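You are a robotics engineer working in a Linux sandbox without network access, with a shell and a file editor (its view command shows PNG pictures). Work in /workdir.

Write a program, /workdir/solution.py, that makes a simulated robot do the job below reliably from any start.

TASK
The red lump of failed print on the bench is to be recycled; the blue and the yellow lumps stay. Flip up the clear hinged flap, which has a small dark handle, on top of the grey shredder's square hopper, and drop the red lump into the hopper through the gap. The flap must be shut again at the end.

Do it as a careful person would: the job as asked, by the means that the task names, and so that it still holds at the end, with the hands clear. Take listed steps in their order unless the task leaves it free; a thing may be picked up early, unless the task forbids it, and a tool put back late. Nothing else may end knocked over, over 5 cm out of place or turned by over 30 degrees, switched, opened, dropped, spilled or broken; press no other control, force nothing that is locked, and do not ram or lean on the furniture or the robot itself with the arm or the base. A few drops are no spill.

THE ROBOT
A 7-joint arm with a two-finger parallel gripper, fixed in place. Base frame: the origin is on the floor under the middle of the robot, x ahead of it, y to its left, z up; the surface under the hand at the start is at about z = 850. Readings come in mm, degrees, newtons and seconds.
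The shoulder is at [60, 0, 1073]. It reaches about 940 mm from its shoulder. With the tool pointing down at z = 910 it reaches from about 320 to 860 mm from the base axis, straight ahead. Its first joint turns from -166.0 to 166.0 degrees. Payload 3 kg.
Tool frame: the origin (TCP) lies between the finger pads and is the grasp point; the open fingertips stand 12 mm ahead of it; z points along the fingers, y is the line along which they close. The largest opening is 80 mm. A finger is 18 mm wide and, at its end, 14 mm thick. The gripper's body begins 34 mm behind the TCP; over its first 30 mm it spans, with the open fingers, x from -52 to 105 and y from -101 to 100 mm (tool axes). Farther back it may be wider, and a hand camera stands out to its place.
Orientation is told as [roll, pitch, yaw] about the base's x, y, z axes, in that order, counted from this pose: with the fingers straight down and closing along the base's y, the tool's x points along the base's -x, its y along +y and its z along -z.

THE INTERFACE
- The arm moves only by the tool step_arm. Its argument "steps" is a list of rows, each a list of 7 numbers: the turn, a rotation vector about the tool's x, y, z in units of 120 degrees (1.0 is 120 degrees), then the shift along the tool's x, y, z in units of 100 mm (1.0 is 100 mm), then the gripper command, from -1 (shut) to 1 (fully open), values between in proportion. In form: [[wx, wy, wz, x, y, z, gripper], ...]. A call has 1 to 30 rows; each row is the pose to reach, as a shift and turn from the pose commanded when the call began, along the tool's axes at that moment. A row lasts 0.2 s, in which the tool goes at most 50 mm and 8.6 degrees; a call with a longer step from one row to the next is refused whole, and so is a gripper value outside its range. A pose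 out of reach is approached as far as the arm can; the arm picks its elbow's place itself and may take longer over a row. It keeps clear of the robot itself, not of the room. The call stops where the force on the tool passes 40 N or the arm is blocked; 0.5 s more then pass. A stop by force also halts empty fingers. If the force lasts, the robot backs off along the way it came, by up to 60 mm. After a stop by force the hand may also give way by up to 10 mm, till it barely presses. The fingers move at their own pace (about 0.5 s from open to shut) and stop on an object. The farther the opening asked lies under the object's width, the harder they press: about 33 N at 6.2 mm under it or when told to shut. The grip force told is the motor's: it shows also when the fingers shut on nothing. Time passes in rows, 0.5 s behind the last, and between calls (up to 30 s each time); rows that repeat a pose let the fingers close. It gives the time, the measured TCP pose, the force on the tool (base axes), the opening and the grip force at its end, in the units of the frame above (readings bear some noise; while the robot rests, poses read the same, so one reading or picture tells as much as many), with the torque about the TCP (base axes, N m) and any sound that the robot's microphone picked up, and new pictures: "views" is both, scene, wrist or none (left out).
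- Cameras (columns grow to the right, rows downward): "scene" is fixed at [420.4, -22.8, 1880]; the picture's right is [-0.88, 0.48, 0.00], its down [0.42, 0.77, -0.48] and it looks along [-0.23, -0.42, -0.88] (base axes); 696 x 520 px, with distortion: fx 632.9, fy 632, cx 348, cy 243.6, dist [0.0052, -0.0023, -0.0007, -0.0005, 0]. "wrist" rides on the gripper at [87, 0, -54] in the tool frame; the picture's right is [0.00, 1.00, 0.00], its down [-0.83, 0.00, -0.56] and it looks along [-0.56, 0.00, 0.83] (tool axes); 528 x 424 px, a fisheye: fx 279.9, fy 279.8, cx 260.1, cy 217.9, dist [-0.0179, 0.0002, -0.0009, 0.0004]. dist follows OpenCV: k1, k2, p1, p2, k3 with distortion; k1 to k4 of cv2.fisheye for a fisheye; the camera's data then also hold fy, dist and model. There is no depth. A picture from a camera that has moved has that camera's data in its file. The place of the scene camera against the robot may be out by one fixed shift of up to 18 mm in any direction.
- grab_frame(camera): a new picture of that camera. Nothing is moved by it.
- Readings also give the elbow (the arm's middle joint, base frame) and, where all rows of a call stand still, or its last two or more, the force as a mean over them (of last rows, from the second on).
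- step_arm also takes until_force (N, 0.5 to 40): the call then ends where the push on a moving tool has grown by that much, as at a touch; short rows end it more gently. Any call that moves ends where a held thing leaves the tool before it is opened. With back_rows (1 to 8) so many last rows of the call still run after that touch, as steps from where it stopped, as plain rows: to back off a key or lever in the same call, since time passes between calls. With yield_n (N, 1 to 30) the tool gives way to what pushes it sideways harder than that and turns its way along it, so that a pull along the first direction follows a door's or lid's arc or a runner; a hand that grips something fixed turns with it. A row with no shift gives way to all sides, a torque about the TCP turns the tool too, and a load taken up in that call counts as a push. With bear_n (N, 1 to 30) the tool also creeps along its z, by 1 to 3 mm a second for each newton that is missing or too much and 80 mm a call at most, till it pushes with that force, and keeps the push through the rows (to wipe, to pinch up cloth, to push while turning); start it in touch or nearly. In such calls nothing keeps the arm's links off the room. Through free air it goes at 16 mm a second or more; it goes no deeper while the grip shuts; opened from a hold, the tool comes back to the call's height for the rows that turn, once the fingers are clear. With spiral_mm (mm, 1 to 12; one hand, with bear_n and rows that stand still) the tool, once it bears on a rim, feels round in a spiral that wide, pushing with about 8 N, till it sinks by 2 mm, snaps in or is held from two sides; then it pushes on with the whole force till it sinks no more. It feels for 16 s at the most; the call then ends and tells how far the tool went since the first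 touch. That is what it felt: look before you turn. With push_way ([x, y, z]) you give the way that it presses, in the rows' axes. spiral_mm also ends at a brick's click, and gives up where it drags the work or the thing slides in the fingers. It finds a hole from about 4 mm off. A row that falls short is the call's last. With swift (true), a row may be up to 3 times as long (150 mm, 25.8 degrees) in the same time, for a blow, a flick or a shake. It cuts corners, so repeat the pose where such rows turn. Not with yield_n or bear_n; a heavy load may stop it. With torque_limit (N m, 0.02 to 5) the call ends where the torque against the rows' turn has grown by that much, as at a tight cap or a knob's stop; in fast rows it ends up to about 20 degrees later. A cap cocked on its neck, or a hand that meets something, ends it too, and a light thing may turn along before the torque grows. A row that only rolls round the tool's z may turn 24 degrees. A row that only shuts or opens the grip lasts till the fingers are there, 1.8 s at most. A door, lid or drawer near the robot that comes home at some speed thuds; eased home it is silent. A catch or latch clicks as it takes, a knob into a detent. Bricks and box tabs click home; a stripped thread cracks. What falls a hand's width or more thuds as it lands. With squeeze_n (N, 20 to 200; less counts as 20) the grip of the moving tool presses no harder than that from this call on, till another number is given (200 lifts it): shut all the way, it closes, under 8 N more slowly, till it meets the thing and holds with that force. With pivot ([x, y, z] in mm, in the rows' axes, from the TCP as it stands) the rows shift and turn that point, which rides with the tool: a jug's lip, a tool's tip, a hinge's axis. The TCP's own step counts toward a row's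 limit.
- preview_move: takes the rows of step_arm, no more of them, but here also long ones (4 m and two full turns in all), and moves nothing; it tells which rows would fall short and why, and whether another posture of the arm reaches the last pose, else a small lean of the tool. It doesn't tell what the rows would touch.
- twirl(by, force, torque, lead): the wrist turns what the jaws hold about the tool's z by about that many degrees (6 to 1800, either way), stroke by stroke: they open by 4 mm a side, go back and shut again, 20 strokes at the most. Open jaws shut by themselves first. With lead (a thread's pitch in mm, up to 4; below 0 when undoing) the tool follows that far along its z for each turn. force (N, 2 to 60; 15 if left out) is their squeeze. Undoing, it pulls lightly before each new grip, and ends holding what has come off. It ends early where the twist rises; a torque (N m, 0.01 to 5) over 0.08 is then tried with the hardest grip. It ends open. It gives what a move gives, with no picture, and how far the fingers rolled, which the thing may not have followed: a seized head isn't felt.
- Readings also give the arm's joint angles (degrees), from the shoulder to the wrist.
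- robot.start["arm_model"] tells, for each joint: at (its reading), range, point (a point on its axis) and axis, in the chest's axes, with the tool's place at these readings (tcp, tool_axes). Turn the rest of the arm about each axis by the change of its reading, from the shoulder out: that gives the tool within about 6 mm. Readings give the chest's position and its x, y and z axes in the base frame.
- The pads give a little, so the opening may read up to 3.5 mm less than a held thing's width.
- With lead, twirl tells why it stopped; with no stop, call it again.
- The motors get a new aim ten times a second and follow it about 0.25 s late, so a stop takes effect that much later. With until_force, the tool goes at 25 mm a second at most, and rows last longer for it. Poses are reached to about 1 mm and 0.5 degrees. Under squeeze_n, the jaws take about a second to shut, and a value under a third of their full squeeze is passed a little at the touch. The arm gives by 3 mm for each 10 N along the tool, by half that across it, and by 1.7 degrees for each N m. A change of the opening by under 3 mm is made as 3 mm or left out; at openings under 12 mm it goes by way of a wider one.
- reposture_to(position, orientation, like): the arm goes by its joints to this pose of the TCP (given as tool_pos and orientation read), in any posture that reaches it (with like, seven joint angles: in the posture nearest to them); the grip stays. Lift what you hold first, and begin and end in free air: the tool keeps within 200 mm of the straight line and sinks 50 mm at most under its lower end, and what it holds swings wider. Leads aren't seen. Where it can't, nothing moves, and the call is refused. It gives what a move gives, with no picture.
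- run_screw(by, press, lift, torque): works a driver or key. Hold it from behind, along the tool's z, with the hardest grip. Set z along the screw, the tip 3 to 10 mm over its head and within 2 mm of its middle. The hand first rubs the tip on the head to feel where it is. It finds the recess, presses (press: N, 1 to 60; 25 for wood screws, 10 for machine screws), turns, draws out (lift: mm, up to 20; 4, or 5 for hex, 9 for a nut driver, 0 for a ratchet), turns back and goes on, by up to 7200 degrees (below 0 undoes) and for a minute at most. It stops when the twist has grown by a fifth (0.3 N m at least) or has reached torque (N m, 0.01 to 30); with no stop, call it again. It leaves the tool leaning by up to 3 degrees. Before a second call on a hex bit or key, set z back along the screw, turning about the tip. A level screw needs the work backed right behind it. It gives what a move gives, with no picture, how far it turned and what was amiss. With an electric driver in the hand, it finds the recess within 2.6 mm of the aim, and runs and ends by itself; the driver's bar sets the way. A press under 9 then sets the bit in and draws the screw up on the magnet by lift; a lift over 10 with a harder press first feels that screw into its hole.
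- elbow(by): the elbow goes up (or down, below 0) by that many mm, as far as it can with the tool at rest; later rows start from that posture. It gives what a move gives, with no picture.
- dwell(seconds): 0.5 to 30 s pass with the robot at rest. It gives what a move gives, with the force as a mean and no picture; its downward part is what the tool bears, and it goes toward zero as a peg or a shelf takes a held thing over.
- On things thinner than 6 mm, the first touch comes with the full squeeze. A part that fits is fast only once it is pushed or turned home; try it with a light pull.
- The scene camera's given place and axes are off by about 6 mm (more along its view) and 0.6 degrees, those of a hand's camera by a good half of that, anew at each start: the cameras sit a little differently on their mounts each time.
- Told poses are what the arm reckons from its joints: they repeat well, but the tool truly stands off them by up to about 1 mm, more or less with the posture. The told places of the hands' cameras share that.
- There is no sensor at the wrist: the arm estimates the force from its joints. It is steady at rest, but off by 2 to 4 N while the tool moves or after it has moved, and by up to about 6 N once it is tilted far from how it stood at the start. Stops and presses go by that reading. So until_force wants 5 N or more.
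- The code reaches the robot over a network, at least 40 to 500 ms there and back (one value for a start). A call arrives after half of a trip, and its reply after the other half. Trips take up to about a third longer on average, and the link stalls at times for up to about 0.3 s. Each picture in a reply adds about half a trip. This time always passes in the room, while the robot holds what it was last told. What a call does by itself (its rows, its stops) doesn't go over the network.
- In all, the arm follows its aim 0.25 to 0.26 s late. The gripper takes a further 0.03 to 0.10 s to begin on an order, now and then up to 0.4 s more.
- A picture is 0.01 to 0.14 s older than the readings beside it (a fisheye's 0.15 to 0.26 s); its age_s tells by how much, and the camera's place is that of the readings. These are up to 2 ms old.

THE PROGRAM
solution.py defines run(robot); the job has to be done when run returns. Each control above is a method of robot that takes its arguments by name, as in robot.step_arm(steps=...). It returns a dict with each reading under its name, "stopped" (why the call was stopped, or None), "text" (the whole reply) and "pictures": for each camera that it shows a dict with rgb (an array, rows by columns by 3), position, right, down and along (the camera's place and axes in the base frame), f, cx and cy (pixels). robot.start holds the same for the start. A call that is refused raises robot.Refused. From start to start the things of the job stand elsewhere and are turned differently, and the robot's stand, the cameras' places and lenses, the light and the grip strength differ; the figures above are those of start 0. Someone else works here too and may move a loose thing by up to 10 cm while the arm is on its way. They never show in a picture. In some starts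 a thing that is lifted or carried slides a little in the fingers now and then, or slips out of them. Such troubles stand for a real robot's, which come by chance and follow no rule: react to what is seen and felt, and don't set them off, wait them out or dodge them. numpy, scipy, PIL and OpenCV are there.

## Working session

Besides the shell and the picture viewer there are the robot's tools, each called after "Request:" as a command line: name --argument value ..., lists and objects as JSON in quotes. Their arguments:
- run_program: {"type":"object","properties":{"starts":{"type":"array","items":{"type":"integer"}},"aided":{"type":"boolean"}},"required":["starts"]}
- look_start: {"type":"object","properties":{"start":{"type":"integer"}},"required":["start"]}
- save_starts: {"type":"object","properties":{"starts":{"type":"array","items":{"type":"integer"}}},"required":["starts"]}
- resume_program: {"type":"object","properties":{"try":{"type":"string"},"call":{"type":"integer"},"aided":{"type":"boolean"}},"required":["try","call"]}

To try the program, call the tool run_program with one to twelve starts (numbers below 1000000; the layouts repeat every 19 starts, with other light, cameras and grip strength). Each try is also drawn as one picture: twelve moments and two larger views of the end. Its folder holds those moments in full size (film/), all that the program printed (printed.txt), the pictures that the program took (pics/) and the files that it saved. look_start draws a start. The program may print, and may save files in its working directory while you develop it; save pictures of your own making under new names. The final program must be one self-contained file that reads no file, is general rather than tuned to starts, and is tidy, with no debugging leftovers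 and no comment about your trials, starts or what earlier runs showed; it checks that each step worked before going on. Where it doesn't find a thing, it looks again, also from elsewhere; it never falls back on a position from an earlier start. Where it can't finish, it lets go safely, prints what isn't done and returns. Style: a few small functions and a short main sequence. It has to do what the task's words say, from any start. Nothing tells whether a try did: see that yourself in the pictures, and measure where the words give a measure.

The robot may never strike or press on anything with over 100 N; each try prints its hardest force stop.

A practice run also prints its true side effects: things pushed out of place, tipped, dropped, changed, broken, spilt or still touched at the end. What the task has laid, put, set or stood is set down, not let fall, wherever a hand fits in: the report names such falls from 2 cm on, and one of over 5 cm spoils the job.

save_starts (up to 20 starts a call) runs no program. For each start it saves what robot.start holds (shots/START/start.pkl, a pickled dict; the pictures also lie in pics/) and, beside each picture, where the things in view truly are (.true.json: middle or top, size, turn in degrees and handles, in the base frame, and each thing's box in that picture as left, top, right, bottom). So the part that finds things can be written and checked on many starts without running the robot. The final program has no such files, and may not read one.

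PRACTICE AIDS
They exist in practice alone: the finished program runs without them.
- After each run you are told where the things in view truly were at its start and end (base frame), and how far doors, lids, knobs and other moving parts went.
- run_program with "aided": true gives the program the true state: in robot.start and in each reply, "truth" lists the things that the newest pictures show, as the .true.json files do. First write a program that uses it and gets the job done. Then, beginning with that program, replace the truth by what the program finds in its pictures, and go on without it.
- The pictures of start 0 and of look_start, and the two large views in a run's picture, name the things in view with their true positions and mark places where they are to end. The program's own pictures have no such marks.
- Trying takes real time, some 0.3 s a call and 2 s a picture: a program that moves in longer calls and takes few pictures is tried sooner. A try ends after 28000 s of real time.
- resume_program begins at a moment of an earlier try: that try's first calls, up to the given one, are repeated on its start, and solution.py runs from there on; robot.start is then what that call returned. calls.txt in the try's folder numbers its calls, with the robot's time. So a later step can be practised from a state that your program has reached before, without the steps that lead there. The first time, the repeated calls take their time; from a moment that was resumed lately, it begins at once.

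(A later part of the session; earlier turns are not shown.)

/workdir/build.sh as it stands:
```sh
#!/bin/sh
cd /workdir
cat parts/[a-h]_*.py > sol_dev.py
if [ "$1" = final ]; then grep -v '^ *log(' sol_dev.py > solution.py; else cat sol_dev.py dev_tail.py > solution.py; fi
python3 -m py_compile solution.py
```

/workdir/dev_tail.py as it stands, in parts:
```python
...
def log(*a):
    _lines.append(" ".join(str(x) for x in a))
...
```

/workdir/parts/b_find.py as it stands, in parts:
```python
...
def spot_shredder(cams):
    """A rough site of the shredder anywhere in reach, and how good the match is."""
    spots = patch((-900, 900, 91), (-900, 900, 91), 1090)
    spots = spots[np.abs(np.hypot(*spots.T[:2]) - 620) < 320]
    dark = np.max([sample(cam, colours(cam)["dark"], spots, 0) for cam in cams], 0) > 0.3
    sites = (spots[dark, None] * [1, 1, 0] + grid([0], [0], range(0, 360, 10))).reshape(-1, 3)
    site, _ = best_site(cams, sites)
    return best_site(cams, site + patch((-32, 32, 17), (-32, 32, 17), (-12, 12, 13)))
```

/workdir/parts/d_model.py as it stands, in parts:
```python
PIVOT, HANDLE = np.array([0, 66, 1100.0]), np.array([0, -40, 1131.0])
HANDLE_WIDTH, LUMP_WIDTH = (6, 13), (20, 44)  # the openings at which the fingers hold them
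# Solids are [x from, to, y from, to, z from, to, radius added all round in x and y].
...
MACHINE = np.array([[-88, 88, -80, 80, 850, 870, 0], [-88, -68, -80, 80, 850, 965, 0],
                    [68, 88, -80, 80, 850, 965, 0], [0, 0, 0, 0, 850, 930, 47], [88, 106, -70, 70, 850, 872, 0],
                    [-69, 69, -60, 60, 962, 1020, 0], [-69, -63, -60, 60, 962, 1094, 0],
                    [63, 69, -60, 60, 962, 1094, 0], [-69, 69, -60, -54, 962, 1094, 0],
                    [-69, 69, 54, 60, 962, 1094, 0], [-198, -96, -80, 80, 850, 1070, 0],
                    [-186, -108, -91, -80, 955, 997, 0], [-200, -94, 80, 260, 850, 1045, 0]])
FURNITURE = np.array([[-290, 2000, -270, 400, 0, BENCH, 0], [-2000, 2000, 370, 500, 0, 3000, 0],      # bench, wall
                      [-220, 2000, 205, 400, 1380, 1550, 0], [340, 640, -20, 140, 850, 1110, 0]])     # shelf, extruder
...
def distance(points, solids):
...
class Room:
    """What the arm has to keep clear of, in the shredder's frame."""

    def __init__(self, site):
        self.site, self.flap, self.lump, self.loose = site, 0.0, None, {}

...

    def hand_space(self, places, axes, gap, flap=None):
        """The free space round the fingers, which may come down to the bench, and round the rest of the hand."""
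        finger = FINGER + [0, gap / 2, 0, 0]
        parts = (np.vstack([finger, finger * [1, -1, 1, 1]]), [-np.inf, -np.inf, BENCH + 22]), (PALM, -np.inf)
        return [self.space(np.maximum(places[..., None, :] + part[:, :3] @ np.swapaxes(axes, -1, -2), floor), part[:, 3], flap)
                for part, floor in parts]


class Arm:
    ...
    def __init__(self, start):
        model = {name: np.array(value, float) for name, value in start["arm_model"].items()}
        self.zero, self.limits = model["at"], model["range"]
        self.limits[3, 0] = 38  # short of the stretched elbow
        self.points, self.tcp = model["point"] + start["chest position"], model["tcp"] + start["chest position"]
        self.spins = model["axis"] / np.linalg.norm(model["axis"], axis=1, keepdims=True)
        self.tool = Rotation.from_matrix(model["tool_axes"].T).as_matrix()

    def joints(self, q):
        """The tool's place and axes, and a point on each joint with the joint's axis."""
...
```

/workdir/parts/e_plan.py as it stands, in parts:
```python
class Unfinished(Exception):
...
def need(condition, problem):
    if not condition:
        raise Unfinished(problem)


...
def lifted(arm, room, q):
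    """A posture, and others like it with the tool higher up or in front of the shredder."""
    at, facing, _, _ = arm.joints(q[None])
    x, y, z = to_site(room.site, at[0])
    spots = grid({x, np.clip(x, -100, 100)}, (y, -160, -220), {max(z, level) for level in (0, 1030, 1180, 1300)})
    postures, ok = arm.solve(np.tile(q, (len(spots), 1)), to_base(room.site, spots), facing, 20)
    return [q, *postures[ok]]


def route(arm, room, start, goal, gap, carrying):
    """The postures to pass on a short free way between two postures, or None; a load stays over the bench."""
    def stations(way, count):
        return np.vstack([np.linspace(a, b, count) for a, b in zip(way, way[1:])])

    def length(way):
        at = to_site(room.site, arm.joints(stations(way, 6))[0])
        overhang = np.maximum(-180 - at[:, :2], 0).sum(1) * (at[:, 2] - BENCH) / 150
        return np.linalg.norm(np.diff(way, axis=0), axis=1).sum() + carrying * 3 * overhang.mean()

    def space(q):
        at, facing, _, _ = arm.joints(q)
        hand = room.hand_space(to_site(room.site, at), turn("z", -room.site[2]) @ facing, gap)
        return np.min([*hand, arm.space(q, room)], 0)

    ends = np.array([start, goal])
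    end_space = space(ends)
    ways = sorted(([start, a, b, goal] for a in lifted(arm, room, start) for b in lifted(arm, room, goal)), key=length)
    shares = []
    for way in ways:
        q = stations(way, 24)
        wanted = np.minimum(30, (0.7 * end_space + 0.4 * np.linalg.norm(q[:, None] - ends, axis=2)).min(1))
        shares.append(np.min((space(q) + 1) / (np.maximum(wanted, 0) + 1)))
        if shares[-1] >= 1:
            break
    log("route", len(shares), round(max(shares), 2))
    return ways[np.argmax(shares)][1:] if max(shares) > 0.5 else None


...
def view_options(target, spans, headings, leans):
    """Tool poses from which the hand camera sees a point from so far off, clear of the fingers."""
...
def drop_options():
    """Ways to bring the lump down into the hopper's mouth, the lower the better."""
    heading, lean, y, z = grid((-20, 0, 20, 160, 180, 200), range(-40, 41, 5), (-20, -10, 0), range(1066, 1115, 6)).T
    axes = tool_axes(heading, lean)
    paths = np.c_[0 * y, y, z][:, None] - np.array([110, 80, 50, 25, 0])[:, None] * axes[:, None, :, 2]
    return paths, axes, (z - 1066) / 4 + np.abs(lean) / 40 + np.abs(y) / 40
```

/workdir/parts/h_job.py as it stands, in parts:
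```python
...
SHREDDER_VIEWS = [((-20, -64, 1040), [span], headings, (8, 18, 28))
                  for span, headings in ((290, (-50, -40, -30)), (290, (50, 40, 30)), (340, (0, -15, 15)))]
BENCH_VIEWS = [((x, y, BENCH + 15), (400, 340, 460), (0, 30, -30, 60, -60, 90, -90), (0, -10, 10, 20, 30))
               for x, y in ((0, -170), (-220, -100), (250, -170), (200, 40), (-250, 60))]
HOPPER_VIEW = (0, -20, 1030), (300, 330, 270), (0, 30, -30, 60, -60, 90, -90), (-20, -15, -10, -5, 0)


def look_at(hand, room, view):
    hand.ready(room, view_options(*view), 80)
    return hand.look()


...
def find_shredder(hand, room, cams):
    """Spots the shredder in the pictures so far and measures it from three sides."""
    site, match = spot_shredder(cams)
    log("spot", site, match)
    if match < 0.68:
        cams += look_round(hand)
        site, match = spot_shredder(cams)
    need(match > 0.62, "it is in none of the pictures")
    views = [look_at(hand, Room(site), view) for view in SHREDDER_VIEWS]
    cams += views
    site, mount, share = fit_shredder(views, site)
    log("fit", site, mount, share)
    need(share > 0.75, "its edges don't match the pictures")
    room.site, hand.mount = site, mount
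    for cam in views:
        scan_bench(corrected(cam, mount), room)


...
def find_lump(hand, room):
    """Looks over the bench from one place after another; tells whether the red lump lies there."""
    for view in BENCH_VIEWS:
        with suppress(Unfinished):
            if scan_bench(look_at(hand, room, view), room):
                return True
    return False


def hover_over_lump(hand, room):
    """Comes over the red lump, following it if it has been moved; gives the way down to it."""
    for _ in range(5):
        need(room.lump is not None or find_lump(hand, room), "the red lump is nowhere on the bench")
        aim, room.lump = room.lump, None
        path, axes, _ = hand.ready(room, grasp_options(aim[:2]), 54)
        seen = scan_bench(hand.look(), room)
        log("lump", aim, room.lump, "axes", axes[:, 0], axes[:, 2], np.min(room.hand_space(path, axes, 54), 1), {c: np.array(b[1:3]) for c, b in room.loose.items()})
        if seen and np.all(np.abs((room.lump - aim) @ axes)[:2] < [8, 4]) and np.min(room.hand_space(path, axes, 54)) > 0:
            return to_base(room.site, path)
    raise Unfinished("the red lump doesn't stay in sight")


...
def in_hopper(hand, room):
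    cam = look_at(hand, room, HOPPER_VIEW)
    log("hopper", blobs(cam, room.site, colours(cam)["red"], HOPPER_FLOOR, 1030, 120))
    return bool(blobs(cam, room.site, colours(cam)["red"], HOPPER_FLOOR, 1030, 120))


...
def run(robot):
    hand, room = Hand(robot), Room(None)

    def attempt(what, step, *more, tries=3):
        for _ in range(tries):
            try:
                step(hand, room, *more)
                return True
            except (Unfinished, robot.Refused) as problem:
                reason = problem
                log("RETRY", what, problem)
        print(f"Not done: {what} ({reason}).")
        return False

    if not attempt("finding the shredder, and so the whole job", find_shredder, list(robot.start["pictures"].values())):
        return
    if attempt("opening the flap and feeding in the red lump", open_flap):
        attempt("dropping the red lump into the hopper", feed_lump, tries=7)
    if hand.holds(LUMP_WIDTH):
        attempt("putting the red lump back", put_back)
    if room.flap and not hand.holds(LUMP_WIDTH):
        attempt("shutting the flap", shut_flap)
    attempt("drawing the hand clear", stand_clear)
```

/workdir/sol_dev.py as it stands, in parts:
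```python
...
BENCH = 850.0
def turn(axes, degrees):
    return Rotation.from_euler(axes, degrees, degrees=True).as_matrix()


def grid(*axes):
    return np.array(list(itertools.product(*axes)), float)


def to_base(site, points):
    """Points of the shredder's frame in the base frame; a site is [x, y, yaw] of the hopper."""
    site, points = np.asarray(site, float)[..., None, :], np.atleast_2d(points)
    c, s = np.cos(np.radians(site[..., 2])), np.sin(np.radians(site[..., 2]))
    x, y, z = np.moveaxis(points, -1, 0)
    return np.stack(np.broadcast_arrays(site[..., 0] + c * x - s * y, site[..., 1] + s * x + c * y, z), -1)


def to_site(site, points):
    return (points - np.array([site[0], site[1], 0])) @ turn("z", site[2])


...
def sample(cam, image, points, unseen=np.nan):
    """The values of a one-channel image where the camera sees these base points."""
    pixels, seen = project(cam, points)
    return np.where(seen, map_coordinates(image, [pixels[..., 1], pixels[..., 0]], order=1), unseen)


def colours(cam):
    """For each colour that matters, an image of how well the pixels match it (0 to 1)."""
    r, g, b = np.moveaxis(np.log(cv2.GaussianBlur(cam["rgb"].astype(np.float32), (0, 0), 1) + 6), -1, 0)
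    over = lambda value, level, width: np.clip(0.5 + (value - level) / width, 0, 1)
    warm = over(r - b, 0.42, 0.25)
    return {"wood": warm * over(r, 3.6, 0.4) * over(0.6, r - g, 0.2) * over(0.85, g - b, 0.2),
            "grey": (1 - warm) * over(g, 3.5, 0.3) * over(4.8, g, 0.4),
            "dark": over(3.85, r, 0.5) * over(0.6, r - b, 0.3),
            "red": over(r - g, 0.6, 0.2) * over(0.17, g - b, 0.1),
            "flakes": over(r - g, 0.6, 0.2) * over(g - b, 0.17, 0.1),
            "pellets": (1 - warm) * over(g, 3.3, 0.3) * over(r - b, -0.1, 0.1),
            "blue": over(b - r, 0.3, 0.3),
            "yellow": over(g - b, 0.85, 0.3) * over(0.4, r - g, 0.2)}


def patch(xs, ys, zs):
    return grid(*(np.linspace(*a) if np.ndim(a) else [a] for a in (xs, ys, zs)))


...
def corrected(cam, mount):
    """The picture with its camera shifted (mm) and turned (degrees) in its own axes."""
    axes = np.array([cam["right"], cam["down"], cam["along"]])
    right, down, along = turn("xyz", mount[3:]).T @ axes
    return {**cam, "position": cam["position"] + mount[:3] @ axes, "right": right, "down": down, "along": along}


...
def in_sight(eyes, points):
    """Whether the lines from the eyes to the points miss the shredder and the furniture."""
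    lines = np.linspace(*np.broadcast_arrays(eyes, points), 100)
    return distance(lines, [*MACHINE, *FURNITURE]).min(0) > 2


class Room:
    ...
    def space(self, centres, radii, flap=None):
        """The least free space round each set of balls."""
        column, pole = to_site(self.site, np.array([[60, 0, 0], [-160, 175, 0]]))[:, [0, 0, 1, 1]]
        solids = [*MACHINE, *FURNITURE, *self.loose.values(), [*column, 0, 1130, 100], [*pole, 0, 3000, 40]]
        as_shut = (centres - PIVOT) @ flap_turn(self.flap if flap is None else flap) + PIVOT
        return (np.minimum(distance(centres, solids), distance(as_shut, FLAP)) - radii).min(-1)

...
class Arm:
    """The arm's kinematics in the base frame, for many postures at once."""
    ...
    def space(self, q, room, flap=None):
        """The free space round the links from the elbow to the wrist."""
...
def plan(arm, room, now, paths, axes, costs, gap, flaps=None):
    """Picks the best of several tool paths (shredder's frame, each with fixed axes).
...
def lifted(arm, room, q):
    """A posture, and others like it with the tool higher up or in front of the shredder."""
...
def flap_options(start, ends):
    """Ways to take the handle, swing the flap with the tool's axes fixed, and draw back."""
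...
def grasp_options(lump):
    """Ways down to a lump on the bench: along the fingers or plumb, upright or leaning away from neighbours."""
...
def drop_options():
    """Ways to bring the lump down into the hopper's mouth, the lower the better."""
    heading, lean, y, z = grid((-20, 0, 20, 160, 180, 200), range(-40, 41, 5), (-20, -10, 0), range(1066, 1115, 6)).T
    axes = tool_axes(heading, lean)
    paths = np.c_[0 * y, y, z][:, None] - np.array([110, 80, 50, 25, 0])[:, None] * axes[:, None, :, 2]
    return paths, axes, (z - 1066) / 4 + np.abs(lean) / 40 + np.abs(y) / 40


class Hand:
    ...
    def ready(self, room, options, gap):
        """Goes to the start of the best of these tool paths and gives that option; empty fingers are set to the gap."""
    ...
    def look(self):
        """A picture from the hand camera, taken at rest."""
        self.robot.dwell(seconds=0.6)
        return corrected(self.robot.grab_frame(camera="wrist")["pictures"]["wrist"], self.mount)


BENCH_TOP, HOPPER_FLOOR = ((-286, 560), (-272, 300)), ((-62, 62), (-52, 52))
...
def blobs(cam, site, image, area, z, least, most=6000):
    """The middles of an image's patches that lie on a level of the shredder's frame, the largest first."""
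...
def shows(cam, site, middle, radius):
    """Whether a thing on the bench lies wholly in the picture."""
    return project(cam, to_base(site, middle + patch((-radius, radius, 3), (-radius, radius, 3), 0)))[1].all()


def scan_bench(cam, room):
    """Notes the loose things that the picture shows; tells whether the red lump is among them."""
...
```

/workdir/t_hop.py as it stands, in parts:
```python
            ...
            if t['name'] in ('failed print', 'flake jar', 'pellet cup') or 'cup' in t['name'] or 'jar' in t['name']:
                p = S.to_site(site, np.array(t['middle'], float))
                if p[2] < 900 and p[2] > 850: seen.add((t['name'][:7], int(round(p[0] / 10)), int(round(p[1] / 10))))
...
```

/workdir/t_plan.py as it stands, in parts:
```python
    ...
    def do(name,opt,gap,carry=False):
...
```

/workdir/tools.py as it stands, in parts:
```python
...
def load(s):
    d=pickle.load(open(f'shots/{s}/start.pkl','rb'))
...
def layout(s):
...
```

```bash
cd /workdir && python3 - <<'EOF'
import pickle
calls = pickle.load(open('runs/014_start30/calls.pkl', 'rb'))
for n,k,r in calls:
    if n=='grab_frame':
        for t in r['truth']: print({k:v for k,v in t.items() if k!='box'})
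        break
EOF
sed -i "s/np.array(t\['middle'\], float)/np.array(t.get('middle', t.get('centre', t.get('center', [0,0,0]))), float)/" t_hop.py; python3 t_hop.py 012 013 014
```

```text
{'name': 'failed print', 'centre': [296.0, 237.0, 863.0], 'size': [36.0, 31.0, 27.0], 'yaw': 141.0, 'tilt': 0, 'foot_top_z': [850.0, 877.0]}
{'name': 'shredder hopper', 'top': [450.0, 300.0, 1015.0], 'size': [120.0, 100.0], 'yaw': -90.0}
{'name': 'shredder lid', 'centre': [446.0, 300.0, 1101.0], 'handles': [[410.0, 300.0, 1131.0]], 'moves': 'turns', 'axis': [0.0, 1.0, 0.0], 'pivot': [516.0, 300.0, 1100.0], 'now': -0.0, 'shut_open': [0.0, 100.0]}
{'name': 'front shredder rotor', 'centre': [424.0, 300.0, 995.0], 'moves': 'turns', 'axis': [0.0, 1.0, 0.0], 'pivot': [424.0, 300.0, 995.0], 'now': 0.0, 'shut_open': [0.0, 360.0]}
{'name': 'plastic shredder power switch', 'centre': [365.0, 422.0, 975.0], 'handles': [[364.0, 422.0, 965.0]], 'moves': 'turns', 'axis': [0.0, -1.0, 0.0], 'pivot': [366.0, 422.0, 975.0], 'now': 7.0, 'shut_open': [-7.0, 7.0]}
{'name': 'rear shredder rotor', 'centre': [476.0, 300.0, 995.0], 'moves': 'turns', 'axis': [0.0, -1.0, 0.0], 'pivot': [476.0, 300.0, 995.0], 'now': 0.0, 'shut_open': [0.0, 360.0]}
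{'name': 'plastic shredder run button', 'centre': [367.0, 472.0, 980.0], 'handles': [[364.0, 472.0, 980.0]], 'moves': 'slides', 'axis': [1.0, 0.0, 0.0], 'now': -0.0, 'shut_open': [0.0, 3.0]}
{'name': 'flake cup', 'centre': [450.0, 300.0, 891.0], 'size': [92.0, 88.0, 70.0], 'yaw': -90.0, 'tilt': 0, 'foot_top_z': [856.0, 926.0]}
{'name': 'failed print', 'centre': [300.0, 415.0, 863.0], 'size': [36.0, 31.0, 27.0], 'yaw': 50.0, 'tilt': 0, 'foot_top_z': [850.0, 877.0]}
{'name': 'failed print', 'centre': [240.0, 465.0, 863.0], 'size': [36.0, 31.0, 27.0], 'yaw': 100.0, 'tilt': 0, 'foot_top_z': [850.0, 877.0]}
{'name': 'flake jar', 'centre': [290.0, 110.0, 893.0], 'size': [80.0, 76.0, 85.0], 'yaw': -90.0, 'tilt': 0, 'foot_top_z': [850.0, 935.0]}
012_start15 area 428 rgb [15.8  2.3  2. ] ex max 0.97 median 0.00 area>.35 800 [(-13, -21), (-8, -15), (2, -10)]
012_start2 area 856 rgb [20.   1.8  1.6] ex max 1.21 median 0.07 area>.35 1264 [(-6, -21), (-1, -15), (9, -21)]
012_start3 area 404 rgb [16.5  3.1  3.1] ex max 0.90 median 0.00 area>.35 756 [(-5, -21), (0, -15), (28, -20), (28, -19)]
012_start5 area 916 rgb [27.7  1.7  1.6] ex max 1.47 median 0.05 area>.35 1304 [(-24, -24), (-19, -18), (-8, -10)]
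013_start19 area 1000 rgb [37.3  1.9  1.7] ex max 1.70 median 0.01 area>.35 1340 [(-26, -16), (-20, -21), (-15, -15)]
013_start20 area 920 rgb [29.8  2.2  2.3] ex max 1.47 median -0.02 area>.35 1172 [(-14, -21), (-9, -15), (4, -19)]
013_start23 area 1152 rgb [58.3  4.1  4.1] ex max 1.85 median 0.06 area>.35 1588 [(-5, -21), (0, -15), (28, -19)]
013_start25 area 628 rgb [23.2  3.7  3.2] ex max 1.10 median -0.01 area>.35 1024 [(-13, -21), (-8, -15), (8, -17)]
013_start26 area 760 rgb [25.9  2.5  2.3] ex max 1.32 median 0.05 area>.35 1040 [(-24, -17), (-19, -11), (8, -17)]
013_start27 area 1192 rgb [59.2  3.8  3.8] ex max 1.89 median 0.02 area>.35 1648 [(-13, -21), (-8, -15), (5, -18)]
013_start28 area 780 rgb [30.   2.7  2.3] ex max 1.42 median 0.02 area>.35 1040 [(-27, -21), (-22, -15), (-5, -24)]
013_start29 area 728 rgb [22.9  2.4  2.4] ex max 1.23 median 0.03 area>.35 968 [(-5, -21), (0, -15), (11, -22)]
014_start30 area 572 rgb [15.6  1.9  2. ] ex max 1.00 median 0.02 area>.35 980 [(-16, -21), (-11, -15), (6, -15)]
014_start31 area 560 rgb [72.8  8.2  8.1] ex max 1.71 median 0.02 area>.35 920 [(-26, -9), (-20, -21), (-15, -15)]
014_start32 area 440 rgb [43.8  8.1  8. ] ex max 1.26 median 0.02 area>.35 864 [(-14, -21), (-9, -15), (4, -25)]
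014_start33 area 740 rgb [27.1  1.9  1.9] ex max 1.44 median 0.03 area>.35 1200 [(-14, -15), (-10, -21), (-5, -15)]
014_start35 area 420 rgb [43.   4.2  4.2] ex max 1.57 median -0.00 area>.35 636 [(-21, -13), (-14, -21), (-9, -15)]
014_start36 area 848 rgb [37.8  3.   3.2] ex max 1.58 median 0.03 area>.35 1128 [(-12, -21), (-7, -15), (17, -24)]
014_start37 area 876 rgb [24.9  3.3  3.1] ex max 1.20 median -0.02 area>.35 988 [(-5, -21), (0, -15), (27, -19)]
```

```bash
cd /workdir && cat t_plan.py; for d in runs/01[234]_*; do grep -h '^  ' $d/log.txt | awk '{for(i=1;i<=NF;i++) if($i=="gap" && $(i+2)>20 && $(i+1)>14) {print $(i+1); exit}}' | head -1; done | tr '\n' ' '
```

```text
from tools import *
import sol_dev as D, time, sys, os
from multiprocessing import Pool
np.set_printoptions(suppress=True,precision=0,linewidth=200)
BLUE={0:(-150,-150),1:(-85,-150),2:(-8,-150),3:(-5,-150),4:(-4,-150),5:(-190,-184),6:(-82,-150),7:(-190,-109),8:(-82,-150),9:(-221,-150),10:(4,-150),12:(-152,-150),15:(-74,-150),16:(-87,-150),14:(-5,-150)}
def desc(R): return np.r_[np.degrees(np.arctan2(R[0,0],-R[1,0])),np.degrees(np.arcsin(-R[:2,2]))]
def one(job):
    s,seed=job; rng=np.random.default_rng(seed*100+s); out=[]; routes=[]
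    D.log=lambda *a: routes.append(a[2])
    d,t=load(s); S=layout(s); arm=D.Arm(d); room=D.Room(S); st={'q':np.array(d['joint angles'])}
    lump0=D.to_site(S,np.array(t['failed print']['centre'])); bx,by=BLUE.get(s%19,(-80,-150))
    room.loose={'f':[189,189,-160,-160,850,937,44],'p':[428,428,-170,-170,850,935,42],'b':[bx,bx,by,by,850,880,19],'y':[bx-50,bx-50,by-60,by-60,850,880,20]}
    lump=lump0
    while seed:
        a=rng.uniform(0,7); lump=lump0+rng.uniform(30,100)*np.array([np.cos(a),np.sin(a),0])
        if lump[0]>-268 and lump[1]>-255 and D.distance(lump,[*D.MACHINE,*room.loose.values(),D.FURNITURE[3]])>19: break
    def do(name,opt,gap,carry=False):
        paths,axes,costs,*fl=opt; t0=time.time()
        try:
            for k in range(6):
                i,g=D.plan(arm,room,st['q'],paths,axes,costs,gap,*fl)
                w=D.route(arm,room,st['q'],g,gap,carry)
                if w: break
                costs[i]=np.inf; out.append(name+' REROUTE')
            D.need(w,'no route')
        except D.Unfinished as e: out.append('%s FAIL %s'%(name,e)); return
        q=g
        for p in list(paths[i])+([] if fl else list(paths[i][::-1])): q=arm.solve(q[None],D.to_base(S,p),D.turn('z',S[2])@axes[i],5)[0][0]
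        st['q']=q
        if fl: room.flap=fl[0][i][-1]
        if name in('grasp','drop'): out.append('%s %s %s'%(name,desc(axes[i]),np.min(room.hand_space(paths[i],axes[i],gap),1))+(' z%.0f'%paths[i][-1,2] if carry else ' shy%.0f'%np.linalg.norm((paths[i][-1]-lump)[:2])))
        if name=='open': out.append('flap %.0f'%room.flap)
        if costs[i]>=20: out.append(name+' HIDDEN')
        if routes[-1]<1: out.append('%s route %.2f'%(name,routes[-1]))
        if time.time()-t0>6: out.append('%s %.0fs'%(name,time.time()-t0))
    if seed==0:
        for v in D.SHREDDER_VIEWS: do('v',D.view_options(*v),80)
    else: do('v',D.view_options(*D.SHREDDER_VIEWS[2]),80)
    do('open',D.flap_options(0,np.arange(88,54,-3)),22)
    do('grasp',D.grasp_options(lump[:2]),54); qg=st['q']
    do('drop',D.drop_options(),48,True)
    do('hop',D.view_options(*D.HOPPER_VIEW),80); qh=st['q']
    st['q']=qg; do('g-hop',D.view_options(*D.HOPPER_VIEW),80)
    if seed==0:
        for k,v in enumerate(D.BENCH_VIEWS): do('bench%d'%k,D.view_options(*v),80)
    st['q']=qh; do('shut',D.flap_options(room.flap,[0]),22)
    do('clear',D.view_options(*D.SHREDDER_VIEWS[2]),80)
    return '%d %s '%(s,lump[:2])+' | '.join(out)
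if __name__=='__main__':
    jobs=[(s,int(k)) for k in sys.argv[1:] for s in range(19)]
    with Pool(os.cpu_count()) as p:
        for r in p.imap(one,jobs): print(r,flush=True)
32.7 29.6 33.0 33.3 28.6 28.8 33.4 33.1 33.1 31.7 29.0 32.8 30.9 29.3 33.3 33.1 28.9 30.4 33.1 
```

```bash
cd /workdir && cat > t_cast.py <<'EOF'
import sys, glob, pickle, numpy as np, cv2
import sol_dev as S
np.set_printoptions(suppress=True, precision=2, linewidth=200)
for pat in sys.argv[1:]:
  for d in sorted(glob.glob('runs/%s_*' % pat)):
    calls = pickle.load(open(d + '/calls.pkl', 'rb'))
    L = open(d + '/log.txt').read().split('\n')
    fit = [l for l in L if l.startswith('fit')][-1].replace('[', ' ').replace(']', ' ').split()[1:]
    site, mount = np.array(fit[:3], float), np.array(fit[3:9], float)
    lump = np.array([l for l in L if l.startswith('lump')][0].replace('[', ' ').replace(']', ' ').split()[1:4], float)
    cams = [S.corrected(r['pictures']['wrist'], mount) for n, k, r in calls if n == 'grab_frame']
    out = []
    for name, p, rad in (('lump', lump, 8), ('flakes', np.array([189, -159, 853.]), 16), ('wood', np.array([130, -100, 850.]), 10)):
        vals = []
        for cam in cams[:4]:
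            if not S.in_sight(S.to_site(site, cam['position']), p + [0, 0, 8]): continue
            im = np.log(cv2.GaussianBlur(cam['rgb'].astype(np.float32), (0, 0), 1) + 6)
            pts = S.to_base(site, p + S.patch((-rad, rad, 7), (-rad, rad, 7), 0))
            r, g, b = [S.sample(cam, im[..., i], pts) for i in range(3)]
            if np.isfinite(r).all(): vals.append((np.median(r - g), np.median(g - b)))
        vals = np.array(vals or [(np.nan, np.nan)])
        out.append('%s rg %.2f..%.2f gb %.2f..%.2f' % (name, vals[:, 0].min(), vals[:, 0].max(), vals[:, 1].min(), vals[:, 1].max()))
    print(d[5:].ljust(13), ' | '.join(out))
EOF
python3 t_cast.py 012 013 014
```

```text
012_start15   lump rg 1.60..2.05 gb -0.05..0.03 | flakes rg 0.89..1.18 gb 0.28..0.48 | wood rg 0.26..0.31 gb 0.38..0.48
012_start2    lump rg 1.69..1.96 gb -0.01..0.01 | flakes rg 0.92..1.05 gb 0.37..0.47 | wood rg 0.33..0.38 gb 0.41..0.51
012_start3    lump rg 0.90..1.98 gb -0.04..0.07 | flakes rg 0.90..1.06 gb 0.26..0.35 | wood rg 0.25..0.28 gb 0.38..0.51
012_start5    lump rg 1.97..2.30 gb -0.04..-0.01 | flakes rg 0.93..0.94 gb 0.33..0.34 | wood rg 0.31..0.33 gb 0.42..0.47
013_start19   lump rg 1.85..1.98 gb -0.04..0.01 | flakes rg 0.87..0.97 gb 0.39..0.44 | wood rg 0.27..0.31 gb 0.40..0.50
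013_start20   lump rg 1.42..1.80 gb -0.01..0.01 | flakes rg 0.89..0.92 gb 0.35..0.40 | wood rg 0.24..0.28 gb 0.38..0.48
013_start23   lump rg 0.90..1.80 gb 0.00..0.07 | flakes rg 0.91..1.27 gb 0.27..0.41 | wood rg 0.30..0.35 gb 0.40..0.56
013_start25   lump rg 1.50..1.90 gb -0.02..-0.01 | flakes rg 0.82..1.00 gb 0.38..0.42 | wood rg 0.25..0.29 gb 0.37..0.47
013_start26   lump rg 1.53..1.84 gb -0.02..0.01 | flakes rg 0.91..1.07 gb 0.26..0.34 | wood rg 0.27..0.30 gb 0.38..0.46
013_start27   lump rg 1.44..1.97 gb -0.03..-0.01 | flakes rg 0.87..1.06 gb 0.37..0.40 | wood rg 0.27..0.32 gb 0.36..0.45
013_start28   lump rg 1.29..1.83 gb -0.01..0.02 | flakes rg 0.88..0.95 gb 0.41..0.44 | wood rg 0.28..0.32 gb 0.38..0.48
013_start29   lump rg 1.19..1.74 gb -0.00..0.02 | flakes rg 0.95..1.12 gb 0.25..0.33 | wood rg 0.29..0.32 gb 0.40..0.48
014_start30   lump rg 1.59..1.98 gb -0.03..0.01 | flakes rg 0.91..1.09 gb 0.39..0.42 | wood rg 0.28..0.32 gb 0.39..0.48
014_start31   lump rg 1.70..1.86 gb -0.02..0.00 | flakes rg 0.92..0.93 gb 0.28..0.33 | wood rg 0.27..0.29 gb 0.40..0.46
014_start32   lump rg 1.32..1.98 gb -0.03..0.01 | flakes rg 0.96..1.19 gb 0.32..0.40 | wood rg 0.27..0.33 gb 0.37..0.49
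014_start33   lump rg 1.94..2.14 gb -0.03..0.01 | flakes rg 0.86..0.95 gb 0.38..0.42 | wood rg 0.27..0.33 gb 0.39..0.50
014_start35   lump rg 1.86..1.98 gb -0.04..-0.00 | flakes rg 0.85..0.88 gb 0.24..0.30 | wood rg 0.24..0.27 gb 0.36..0.44
014_start36   lump rg 1.37..1.97 gb -0.05..-0.00 | flakes rg 0.95..1.18 gb 0.25..0.31 | wood rg 0.29..0.32 gb 0.39..0.48
014_start37   lump rg 0.93..2.00 gb -0.09..0.03 | flakes rg 0.82..1.03 gb 0.20..0.26 | wood rg 0.22..0.25 gb 0.36..0.42
```

```bash
cd /workdir && python3 - <<'EOF'
import re
p='parts/a_geom.py'; s=open(p).read()
s=s.replace('''    warm = over(r - b, 0.42, 0.25)
''','''    warm, ruddy = over(r - b, 0.42, 0.25), over(r - g, 0.6, 0.2)
    orange = over(g - b, 0.03 + 0.1 * (r - g), 0.1)
''').replace('''"red": over(r - g, 0.6, 0.2) * over(0.17, g - b, 0.1),''','''"red": ruddy * (1 - orange),''').replace('''"flakes": over(r - g, 0.6, 0.2) * over(g - b, 0.17, 0.1),''','''"flakes": ruddy * orange,''')
open(p,'w').write(s)
EOF
cp sol_dev.py sol_old.py; ./build.sh
cat > t_red.py <<'EOF'
import sys, glob, pickle, numpy as np, cv2
import sol_dev as S, sol_old as O
np.set_printoptions(suppress=True, precision=1, linewidth=200)
for pat in sys.argv[1:]:
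  for d in sorted(glob.glob('runs/%s_*' % pat)):
    calls = pickle.load(open(d + '/calls.pkl', 'rb'))
    L = open(d + '/log.txt').read().split('\n')
    fit = [l for l in L if l.startswith('fit')][-1].replace('[', ' ').replace(']', ' ').split()[1:]
    site, mount = np.array(fit[:3], float), np.array(fit[3:9], float)
    lump = np.array([l for l in L if l.startswith('lump')][0].replace('[', ' ').replace(']', ' ').split()[1:4], float)
    true = [S.to_site(site, np.array(t['centre'])) for n, k, r in calls for t in r.get('truth', []) if t['name'] == 'failed print']
    true = min(true, key=lambda p: np.linalg.norm(p - lump)) if true else lump
    cams = [S.corrected(r['pictures']['wrist'], mount) for n, k, r in calls if n == 'grab_frame']
    out = []
    for M in (O, S):
        areas, others, errs = [], [0], []
        for cam in cams[:4]:
            cells = np.stack(np.meshgrid(np.arange(-286, 560, 2), np.arange(-272, 300, 2), [859]), -1)[:, :, 0]
            m = cv2.GaussianBlur(S.sample(cam, M.colours(cam)['red'], S.to_base(site, cells), 0), (0, 0), 2)
            _, _, st, mid = cv2.connectedComponentsWithStats((m > .5).astype(np.uint8))
            for i in range(1, len(st)):
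                p = np.r_[[-286, -272] + 2 * mid[i], 859]
                if not S.in_sight(S.to_site(site, cam['position']), p): continue
                if np.linalg.norm((p - true)[:2]) < 20:
                    if S.shows(cam, site, p, 14): areas.append(4 * st[i, 4]); errs.append(np.linalg.norm((p - true)[:2]))
                else: others.append(4 * st[i, 4])
        out.append('areas %s other %d err %s' % (np.array(areas), max(others), np.array(errs)))
    print(d[5:].ljust(13), '\t| '.join(out))
EOF
python3 t_red.py 012 013 014
```

```text
012_start15   areas [ 916  932  844 1360] other 0 err [3.2 3.3 2.8 4.1]	| areas [ 896  908  828 1352] other 0 err [3.1 3.3 2.5 3. ]
012_start2    areas [796 704 904] other 0 err [1.4 1.5 0.9]	| areas [780 692 904] other 0 err [1.1 1.9 0.9]
012_start3    areas [ 620  884 1128] other 0 err [0.9 1.8 0.6]	| areas [ 496  796 1128] other 0 err [2.2 2.2 0.7]
012_start5    areas [ 920  900  876 1936] other 0 err [2.3 3.  3.5 6.7]	| areas [ 900  920  900 1808] other 0 err [1.7 2.4 3.  4.1]
013_start19   areas [660 684 964] other 0 err [2.1 2.  0.9]	| areas [716 716 988] other 0 err [2.  2.2 1.1]
013_start20   areas [820 784 732 968] other 0 err [0.3 0.5 0.1 0.6]	| areas [816 780 704 964] other 0 err [0.4 0.6 0.5 0.5]
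013_start23   areas [668 864 884] other 0 err [2.9 2.2 0.5]	| areas [556 760 868] other 0 err [3.1 2.7 0.3]
013_start25   areas [836 768 764 936] other 0 err [1.2 0.7 1.1 0.3]	| areas [788 760 760 928] other 0 err [0.7 0.8 0.7 0.4]
013_start26   areas [ 828  740 1004] other 0 err [1.3 0.6 1.5]	| areas [ 824  728 1000] other 0 err [1.3 0.6 1.5]
013_start27   areas [824 720 728 920] other 0 err [1.5 0.7 0.4 0.4]	| areas [772 724 708 912] other 0 err [1.9 0.2 0.7 0.6]
013_start28   areas [840 804 720 952] other 0 err [0.7 0.7 0.5 0.4]	| areas [812 816 736 972] other 0 err [0.4 0.3 0.6 0.4]
013_start29   areas [ 860  768 1172] other 0 err [2.  2.3 0.2]	| areas [ 792  764 1172] other 0 err [1.9 2.4 0.9]
014_start30   areas [788 764 692 912] other 0 err [1.5 0.9 1.3 0.7]	| areas [780 768 712 912] other 0 err [1.7 0.9 1.2 0.7]
014_start31   areas [ 788  700 1176] other 272 err [3.  2.2 0.7]	| areas [ 804  736 1192] other 0 err [2.7 1.9 0.4]
014_start32   areas [948 952] other 0 err [2.4 1.5]	| areas [904 944] other 0 err [2.4 1.4]
014_start33   areas [ 708  724 1108] other 0 err [0.4 1.1 1.8]	| areas [ 744  756 1120] other 0 err [0.8 1.5 1.6]
014_start35   areas [ 632  708 1212] other 0 err [1.6 2.2 0.8]	| areas [ 664  716 1212] other 0 err [1.8 2.1 1.1]
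014_start36   areas [ 832  880 1212] other 0 err [2.  0.5 0.3]	| areas [ 812  808 1196] other 0 err [2.2 1.  0.7]
014_start37   areas [ 632  692 1216] other 16 err [2.5 1.  4. ]	| areas [ 536  608 1216] other 0 err [3.6 0.9 4.1]
```

```bash
cd /workdir && python3 - <<'EOF'
def sub(p, a, b):
    s = open(p).read(); assert s.count(a) == 1, (p, a, s.count(a)); open(p, 'w').write(s.replace(a, b))
sub('parts/d_model.py', '(6, 13), (20, 44)', '(6, 13), (15, 44)')
sub('parts/b_find.py', '''    dark = np.max([sample(cam, colours(cam)["dark"], spots, 0) for cam in cams], 0) > 0.3
    sites = (spots[dark, None]''', '''    dark = np.max([sample(cam, colours(cam)["dark"], spots, 0) for cam in cams], 0)
    sites = (spots[dark >= 0.3 * dark.max(), None]''')
sub('parts/e_plan.py', '''(y, -160, -220)''', '''(y, -60, -160, -220)''')
sub('parts/e_plan.py', '''def route(arm, room, start, goal, gap, carrying):
    """The postures to pass on a short free way between two postures, or None; a load stays over the bench."""''',
'''def route(arm, room, start, goal, gap, carrying):
    """The postures to pass on a short free way between two postures, or None; a load stays over the bare bench."""''')
sub('parts/e_plan.py', '''        at = to_site(room.site, arm.joints(stations(way, 6))[0])
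        overhang = np.maximum(-180 - at[:, :2], 0).sum(1) * (at[:, 2] - BENCH) / 150
        return np.linalg.norm(np.diff(way, axis=0), axis=1).sum() + carrying * 3 * overhang.mean()
''', '''        q = stations(way, 8)
        tolls = 1 + (room.hazard(to_site(room.site, arm.joints(q[1:])[0])) if carrying else 0)
        return np.sum(np.linalg.norm(np.diff(q, axis=0), axis=1) * tolls)
''')
sub('parts/e_plan.py', 'range(1066, 1115, 6)', 'range(1072, 1115, 6)')
sub('parts/e_plan.py', '(z - 1066) / 4', '(z - 1072) / 4')
sub('parts/d_model.py', '''    def hand_space(self''', '''    def hazard(self, points):
        """How bad a fall from these points would be: high up near the bench's edge, or onto something."""
        overhang = np.maximum(-170 - points[:, :2], 0).sum(1) * (points[:, 2] - BENCH) / 4000
        beneath = distance(points * [1, 1, 0] + [0, 0, BENCH + 65], [*MACHINE, *self.loose.values()])
        return overhang + 4 * np.maximum(1 - beneath / 45, 0)

    def hand_space(self''')
sub('parts/d_model.py', '''    def __init__(self, site):
        self.site, self.flap, self.lump, self.loose = site, 0.0, None, {}''', '''    def __init__(self, site=None, **loose):
        self.site, self.loose, self.flap, self.lump = site, loose, 0.0, None''')
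sub('parts/h_job.py', '''    views = [look_at(hand, Room(site), view) for view in SHREDDER_VIEWS]''',
'''    rough = Room(site, unseen=[*FURNITURE[0, :5], BENCH + 90, 0])
    views = [look_at(hand, rough, view) for view in SHREDDER_VIEWS]''')
sub('parts/h_job.py', 'Room(None)', 'Room()')
sub('parts/h_job.py', '< [8, 4])', '< [6, 4])')
sub('parts/h_job.py', '''HOPPER_VIEW = (0, -20, 1030), (300, 330, 270), (0, 30, -30, 60, -60, 90, -90), (-20, -15, -10, -5, 0)''',
'''HOPPER_VIEWS = [((0, y, 1030), (300, 330, 270), (0, 30, -30, 60, -60, 90, -90), (-20, -15, -10, -5, 0))
                for y in (-20, -42)]''')
sub('parts/h_job.py', '''    cam = look_at(hand, room, HOPPER_VIEW)
    log("hopper", blobs(cam, room.site, colours(cam)["red"], HOPPER_FLOOR, 1030, 120))
    return bool(blobs(cam, room.site, colours(cam)["red"], HOPPER_FLOOR, 1030, 120))
''', '''    return any(blobs(cam, room.site, colours(cam)["red"], HOPPER_FLOOR, 1030, 120)
               for cam in pictures_from(hand, room, HOPPER_VIEWS))
''')
sub('parts/h_job.py', '''    for view in BENCH_VIEWS:
        with suppress(Unfinished):
            if scan_bench(look_at(hand, room, view), room):
                return True
    return False
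''', '''    return any(scan_bench(cam, room) for cam in pictures_from(hand, room, BENCH_VIEWS))
''')
sub('parts/h_job.py', '''def look_at(hand, room, view):
    hand.ready(room, view_options(*view), 80)
    return hand.look()
''', '''def pictures_from(hand, room, views):
    """One picture after another, from those of the views that the arm can get to."""
    for view in views:
        with suppress(Unfinished):
            hand.ready(room, view_options(*view), 80)
            yield hand.look()
''')
sub('parts/h_job.py', '''    views = [look_at(hand, rough, view) for view in SHREDDER_VIEWS]
    cams += views
''', '''    views = list(pictures_from(hand, rough, SHREDDER_VIEWS))
    cams += views
    need(len(views) > 1, "the arm can't get to look at it")
''')
EOF
./build.sh
sed -i 's/D.HOPPER_VIEW)/D.HOPPER_VIEWS[0])/g' t_plan.py
python3 - <<'EOF'
p='/workdir/t_plan.py'; s=open(p).read()
s=s.replace("        q=g\n","""        if carry:
            ww=np.array([st['q'],*w]); out.append('carry '+' '.join(str(x) for x in D.to_site(S,arm.joints(ww)[0]).round().astype(int)))
            qq=np.vstack([np.linspace(a,b,30) for a,b in zip(ww,ww[1:])]); at=D.to_site(S,arm.joints(qq)[0]); out.append('ymin %.0f jar %.0f'%(at[:,1].min(),np.hypot(at[:,0]-189,at[:,1]+160).min()))
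        q=g
""")
s=s.replace("    st['q']=qg; do('g-hop'","    do('hop2',D.view_options(*D.HOPPER_VIEWS[1]),80)\n    st['q']=qg; do('g-hop'")
open(p,'w').write(s)
EOF
OMP_NUM_THREADS=1 timeout 550 python3 t_plan.py 0
```

```text
0 [-261. -163.] flap 79 | grasp [100.  -0.  -0.] [19. 29.] shy0 | carry [-261 -163  967] [-100 -160 1300] [   0 -160 1300] [   0  -48 1178] | ymin -163 jar 189 | drop [ -0.  -0. -15.] [13.  8.] z1072
1 [  43. -192.] flap 79 | grasp [140.  -0.  -0.] [19. 26.] shy0 | carry [  43 -192  967] [  43 -192 1030] [   0 -160 1300] [   0  -48 1178] | ymin -192 jar 149 | drop [ -0.  -0. -15.] [13.  8.] z1072
2 [  92. -207.] flap 79 | grasp [ 90. -30.   0.] [19. 21.] shy0 | carry [  42 -207  954] [  42 -207  954] [   0 -160 1180] [   0  -48 1178] | ymin -207 jar 154 | drop [ -0.  -0. -15.] [13.  8.] z1072
3 [ 282. -196.] flap 70 | grasp [70. 14. -5.] [19. 18.] shy0 | carry [ 306 -205  964] [ 100 -160 1180] [   0 -160 1300] [   0  -58 1175] | ymin -205 jar 3 | drop [ -0.  -0. -20.] [13.  6.] z1072
4 [ 283. -195.] flap 79 | grasp [-60.  17.  10.] [19. 16.] shy0 | carry [ 312 -178  961] [ 312 -160 1180] [   0  -48 1178] [   0  -48 1178] | ymin -178 jar 83 | drop [ -0.  -0. -15.] [13.  8.] z1072
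5 [ -83. -104.] flap 61 | grasp [ -0.  -0. -32.] [11.  4.] shy0 | carry [ -83 -157  952] [ -83 -157  952] [   0 -160 1180] [   0  -58 1175] | ymin -160 jar 189 | drop [ -0.  -0. -20.] [13.  6.] z1072 | g-hop REROUTE | g-hop REROUTE | g-hop REROUTE
6 [  79. -174.] flap 79 | grasp [120. -26. -14.] [19. 22.] shy0 | carry [  36 -199  954] [  36 -220  954] [   0 -160 1180] [   0  -48 1178] | ymin -220 jar 158 | drop [ -0.  -0. -15.] [13.  8.] z1072
7 [  84. -173.] flap 79 | grasp [140.  -6.  -8.] [19. 14.] shy0 | carry [  73 -186  965] [  73 -186 1030] [   0 -160 1300] [   0  -48 1178] | ymin -186 jar 119 | drop [ -0.  -0. -15.] [13.  8.] z1072 | bench4 HIDDEN
8 [  50. -175.] flap 79 | grasp [130. -15. -13.] [19. 35.] shy0 | carry [  24 -197  961] [  24 -160 1180] [   0 -160 1180] [   0  -48 1178] | ymin -197 jar 165 | drop [ -0.  -0. -15.] [13.  8.] z1072
9 [ -51. -243.] flap 79 | grasp [50. -8.  6.] [19. 49.] shy0 | carry [ -64 -232  965] [ -64 -220 1030] [   0  -60 1180] [   0  -48 1178] | ymin -232 jar 214 | drop [ -0.  -0. -15.] [13.  8.] z1072
10 [ 116. -222.] flap 76 | grasp [-50. -15. -13.] [19. 20.] shy0 | carry [ 116 -222  967] [ 116 -222 1030] [   0  -60 1180] [   0  -48 1178] | ymin -222 jar 90 | drop [ -0.  -0. -15.] [13.  8.] z1072
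11 [  63. -154.] flap 79 | grasp [130. -23. -19.] [19. 28.] shy0 | carry [  25 -186  954] [  25 -186 1030] [   0 -160 1180] [   0  -48 1178] | ymin -186 jar 166 | drop [ -0.  -0. -15.] [13.  8.] z1072
12 [-255.  -86.] flap 61 | grasp [-30.  -7. -13.] [19. 21.] shy0 | carry [-267 -109  964] [-267 -160 1030] [   0 -160 1300] [   0  -58 1175] | ymin -160 jar 189 | drop [ -0.  -0. -20.] [13.  6.] z1072
13 [  41. -253.] flap 79 | grasp [ 60. -17.  10.] [19. 41.] shy0 | carry [  11 -236  961] [  11 -220  961] [   0 -160 1180] [   0  -48 1178] | ymin -236 jar 187 | drop [ -0.  -0. -15.] [13.  8.] z1072
14 [-145. -151.] flap 79 | grasp [ 10.   3. -15.] [19. 28.] shy0 | carry [-141 -176  964] [-100 -160 1180] [   0  -48 1178] [   0  -48 1178] | ymin -176 jar 219 | drop [ -0.  -0. -15.] [13.  8.] z1072
15 [  20. -102.] flap 79 | grasp [ -0.  -0. -15.] [11. 13.] shy0 | carry [  20 -128  964] [  20 -128 1030] [   0 -160 1178] [   0  -48 1178] | ymin -160 jar 172 | drop [ -0.  -0. -15.] [13.  8.] z1072
16 [-210. -130.] flap 64 | grasp [-10.  -3. -20.] [19. 19.] shy0 | carry [-216 -164  961] [-216 -164  961] [   0 -160 1180] [   0  -58 1175] | ymin -164 jar 189 | drop [ -0.  -0. -20.] [13.  6.] z1072
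17 [ 172. -237.] flap 79 | grasp [-10.  -6. -34.] [19. 19.] shy0 | carry [ 172 -237  967] [ 172 -237  967] [   0 -160 1178] [   0  -48 1178] | ymin -237 jar 73 | drop [ -0.  -0. -15.] [13.  8.] z1072
18 [ 270. -187.] flap 79 | grasp [70. 23. -8.] [19. 15.] shy0 | carry [ 270 -187  967] [ 100 -160 1180] [   0 -160 1180] [   0  -48 1178] | ymin -187 jar 3 | drop [ -0.  -0. -15.] [13.  8.] z1072
```

```bash
cd /workdir && python3 - <<'EOF'
def sub(p, a, b):
    s = open(p).read(); assert s.count(a) == 1, (p, a, s.count(a)); open(p, 'w').write(s.replace(a, b))
sub('parts/e_plan.py', '''    spots = grid({x, np.clip(x, -100, 100)}, (y, -60, -160, -220), {max(z, level) for level in (0, 1030, 1180, 1300)})''',
'''    spots = grid({x, *np.clip(x, -100, [100, 240])}, (y, -60, -160, -220), {z, *np.maximum(z, [1030, 1180, 1300])})''')
sub('parts/e_plan.py', 'q = stations(way, 8)', 'q = stations(way, 12)')
EOF
./build.sh; OMP_NUM_THREADS=1 timeout 550 python3 t_plan.py 0 | grep -E '^(3|4|18|17) |FAIL|s \||route'
```

```text
3 [ 282. -196.] flap 70 | grasp [70. 14. -5.] [19. 18.] shy0 | carry [ 306 -205  964] [ 100 -160 1180] [   0 -160 1300] [   0  -58 1175] | ymin -205 jar 3 | drop [ -0.  -0. -20.] [13.  6.] z1072
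4 [ 283. -195.] flap 79 | grasp [-60.  17.  10.] [19. 16.] shy0 | carry [ 312 -178  961] [ 312 -160 1180] [   0  -48 1178] [   0  -48 1178] | ymin -178 jar 83 | drop [ -0.  -0. -15.] [13.  8.] z1072
17 [ 172. -237.] flap 79 | grasp [-10.  -6. -34.] [19. 19.] shy0 | carry [ 172 -237  967] [ 100 -160 1030] [   0 -160 1178] [   0  -48 1178] | ymin -237 jar 61 | drop [ -0.  -0. -15.] [13.  8.] z1072
18 [ 270. -187.] flap 79 | grasp [70. 23. -8.] [19. 15.] shy0 | carry [ 270 -187  967] [ 100 -160 1180] [   0 -160 1180] [   0  -48 1178] | ymin -187 jar 3 | drop [ -0.  -0. -15.] [13.  8.] z1072
```

```bash
cd /workdir && cat > t_dbg2.py <<'EOF'
from tools import *
import sol_dev as D, time
np.set_printoptions(suppress=True,precision=0,linewidth=200)
D.log=lambda *a: print(*a)
s=18
d,t=load(s); S=layout(s); arm=D.Arm(d); room=D.Room(S); q=np.array(d['joint angles']); bx,by=-5,-150
room.loose={'f':[189,189,-160,-160,850,937,44],'p':[428,428,-170,-170,850,935,42],'b':[bx,bx,by,by,850,880,19],'y':[bx-50,bx-50,by-60,by-60,850,880,20]}
room.flap=79
o=D.flap_options(0,[79]); i,q=D.plan(arm,room,q,*o[:3],22,o[3])
i,g=D.plan(arm,room,q,*D.grasp_options([270,-187]),54); i,e=D.plan(arm,room,g,*D.drop_options(),48)
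print(g,e)
t0=time.time(); D.route(arm,room,g,e,48,True); print(time.time()-t0)
def stations(way, count): return np.vstack([np.linspace(a, b, count) for a, b in zip(way, way[1:])])
def length(way):
    q = stations(way, 12); tolls = 1 + room.hazard(D.to_site(room.site, arm.joints(q[1:])[0]))
    return np.sum(np.linalg.norm(np.diff(q, axis=0), axis=1) * tolls)
ways = sorted(([g, a, b, e] for a in D.lifted(arm, room, g) for b in D.lifted(arm, room, e)), key=length)
print(len(ways))
for w in ways[:120:5]:
    qq=stations(w,24); at,f,_,_=arm.joints(qq); a=D.to_site(S,at)
    sp=np.min([*room.hand_space(a,D.turn('z',-S[2])@f,48),arm.space(qq,room)],0)
    print(D.to_site(S,arm.joints(np.array(w[1:3]))[0]).ravel(), round(length(w)), 'jar', np.hypot(a[:,0]-189,a[:,1]+160).min().round(), 'space', sp[6:-6].min().round())
EOF
OMP_NUM_THREADS=1 python3 t_dbg2.py
```

```text
[  28.   33.   -5.   85.   20.   81. -143.] [ 47. -12.   7. 120.  12.  61. -41.]
route 17 1.41
0.5159084796905518
507
[ 240.  -60.  967.    0. -160. 1300.] 263 jar 76.0 space -12.0
[ 270.  -60.  967.    0. -160. 1180.] 275 jar 84.0 space -20.0
[ 270.  -60. 1030.    0. -160. 1180.] 288 jar 85.0 space -14.0
[ 270.  -60.  967.    0.  -60. 1178.] 346 jar 84.0 space -20.0
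[ 270.  -60.  967.    0.  -48. 1178.] 354 jar 84.0 space -20.0
[ 240.  -60.  967.    0.  -48. 1178.] 355 jar 76.0 space -12.0
[ 270.  -60. 1030.    0.  -60. 1178.] 360 jar 85.0 space -14.0
[ 240.  -60. 1030.    0.  -48. 1178.] 367 jar 77.0 space -3.0
[ 100. -160.  967.    0. -160. 1300.] 370 jar 5.0 space 20.0
[ 100. -160. 1180.    0.  -60. 1178.] 382 jar 2.0 space 49.0
[ 100. -187. 1030.    0. -160. 1180.] 393 jar 20.0 space 41.0
[ 100. -187. 1180.    0. -160. 1180.] 397 jar 16.0 space 76.0
[ 100. -160. 1030.    0.  -60. 1178.] 401 jar 5.0 space 15.0
[ 100. -187. 1180.    0.  -48. 1178.] 413 jar 16.0 space 46.0
[ 100. -187. 1300.    0. -160. 1300.] 420 jar 9.0 space 77.0
[ 100. -187.  967.    0.  -60. 1180.] 423 jar 19.0 space 12.0
[ 270.  -60.  967.    0.  -60. 1300.] 428 jar 84.0 space -20.0
[ 100.  -60. 1180.    0. -160. 1300.] 430 jar 44.0 space 50.0
[ 240. -160.  967.    0. -160. 1180.] 431 jar 18.0 space 18.0
[ 100. -187. 1030.    0.  -48. 1180.] 431 jar 20.0 space 19.0
[ 100. -220.  967.    0.  -60. 1180.] 434 jar 37.0 space 20.0
[ 100. -187. 1300.    0.  -60. 1180.] 436 jar 9.0 space 49.0
[ 270. -187.  967.    0. -160. 1178.] 437 jar 8.0 space 41.0
[ 270. -160.  967.    0. -160. 1178.] 440 jar 25.0 space 31.0
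```

```bash
cd /workdir && sed -i 's/{x, \*np.clip(x, -100, \[100, 240\])}/{x, np.clip(x, -100, 100)}/' parts/e_plan.py && ./build.sh && grep -n "spots = grid" parts/e_plan.py
```

```text
52:    spots = grid({x, np.clip(x, -100, 100)}, (y, -60, -160, -220), {z, *np.maximum(z, [1030, 1180, 1300])})
```

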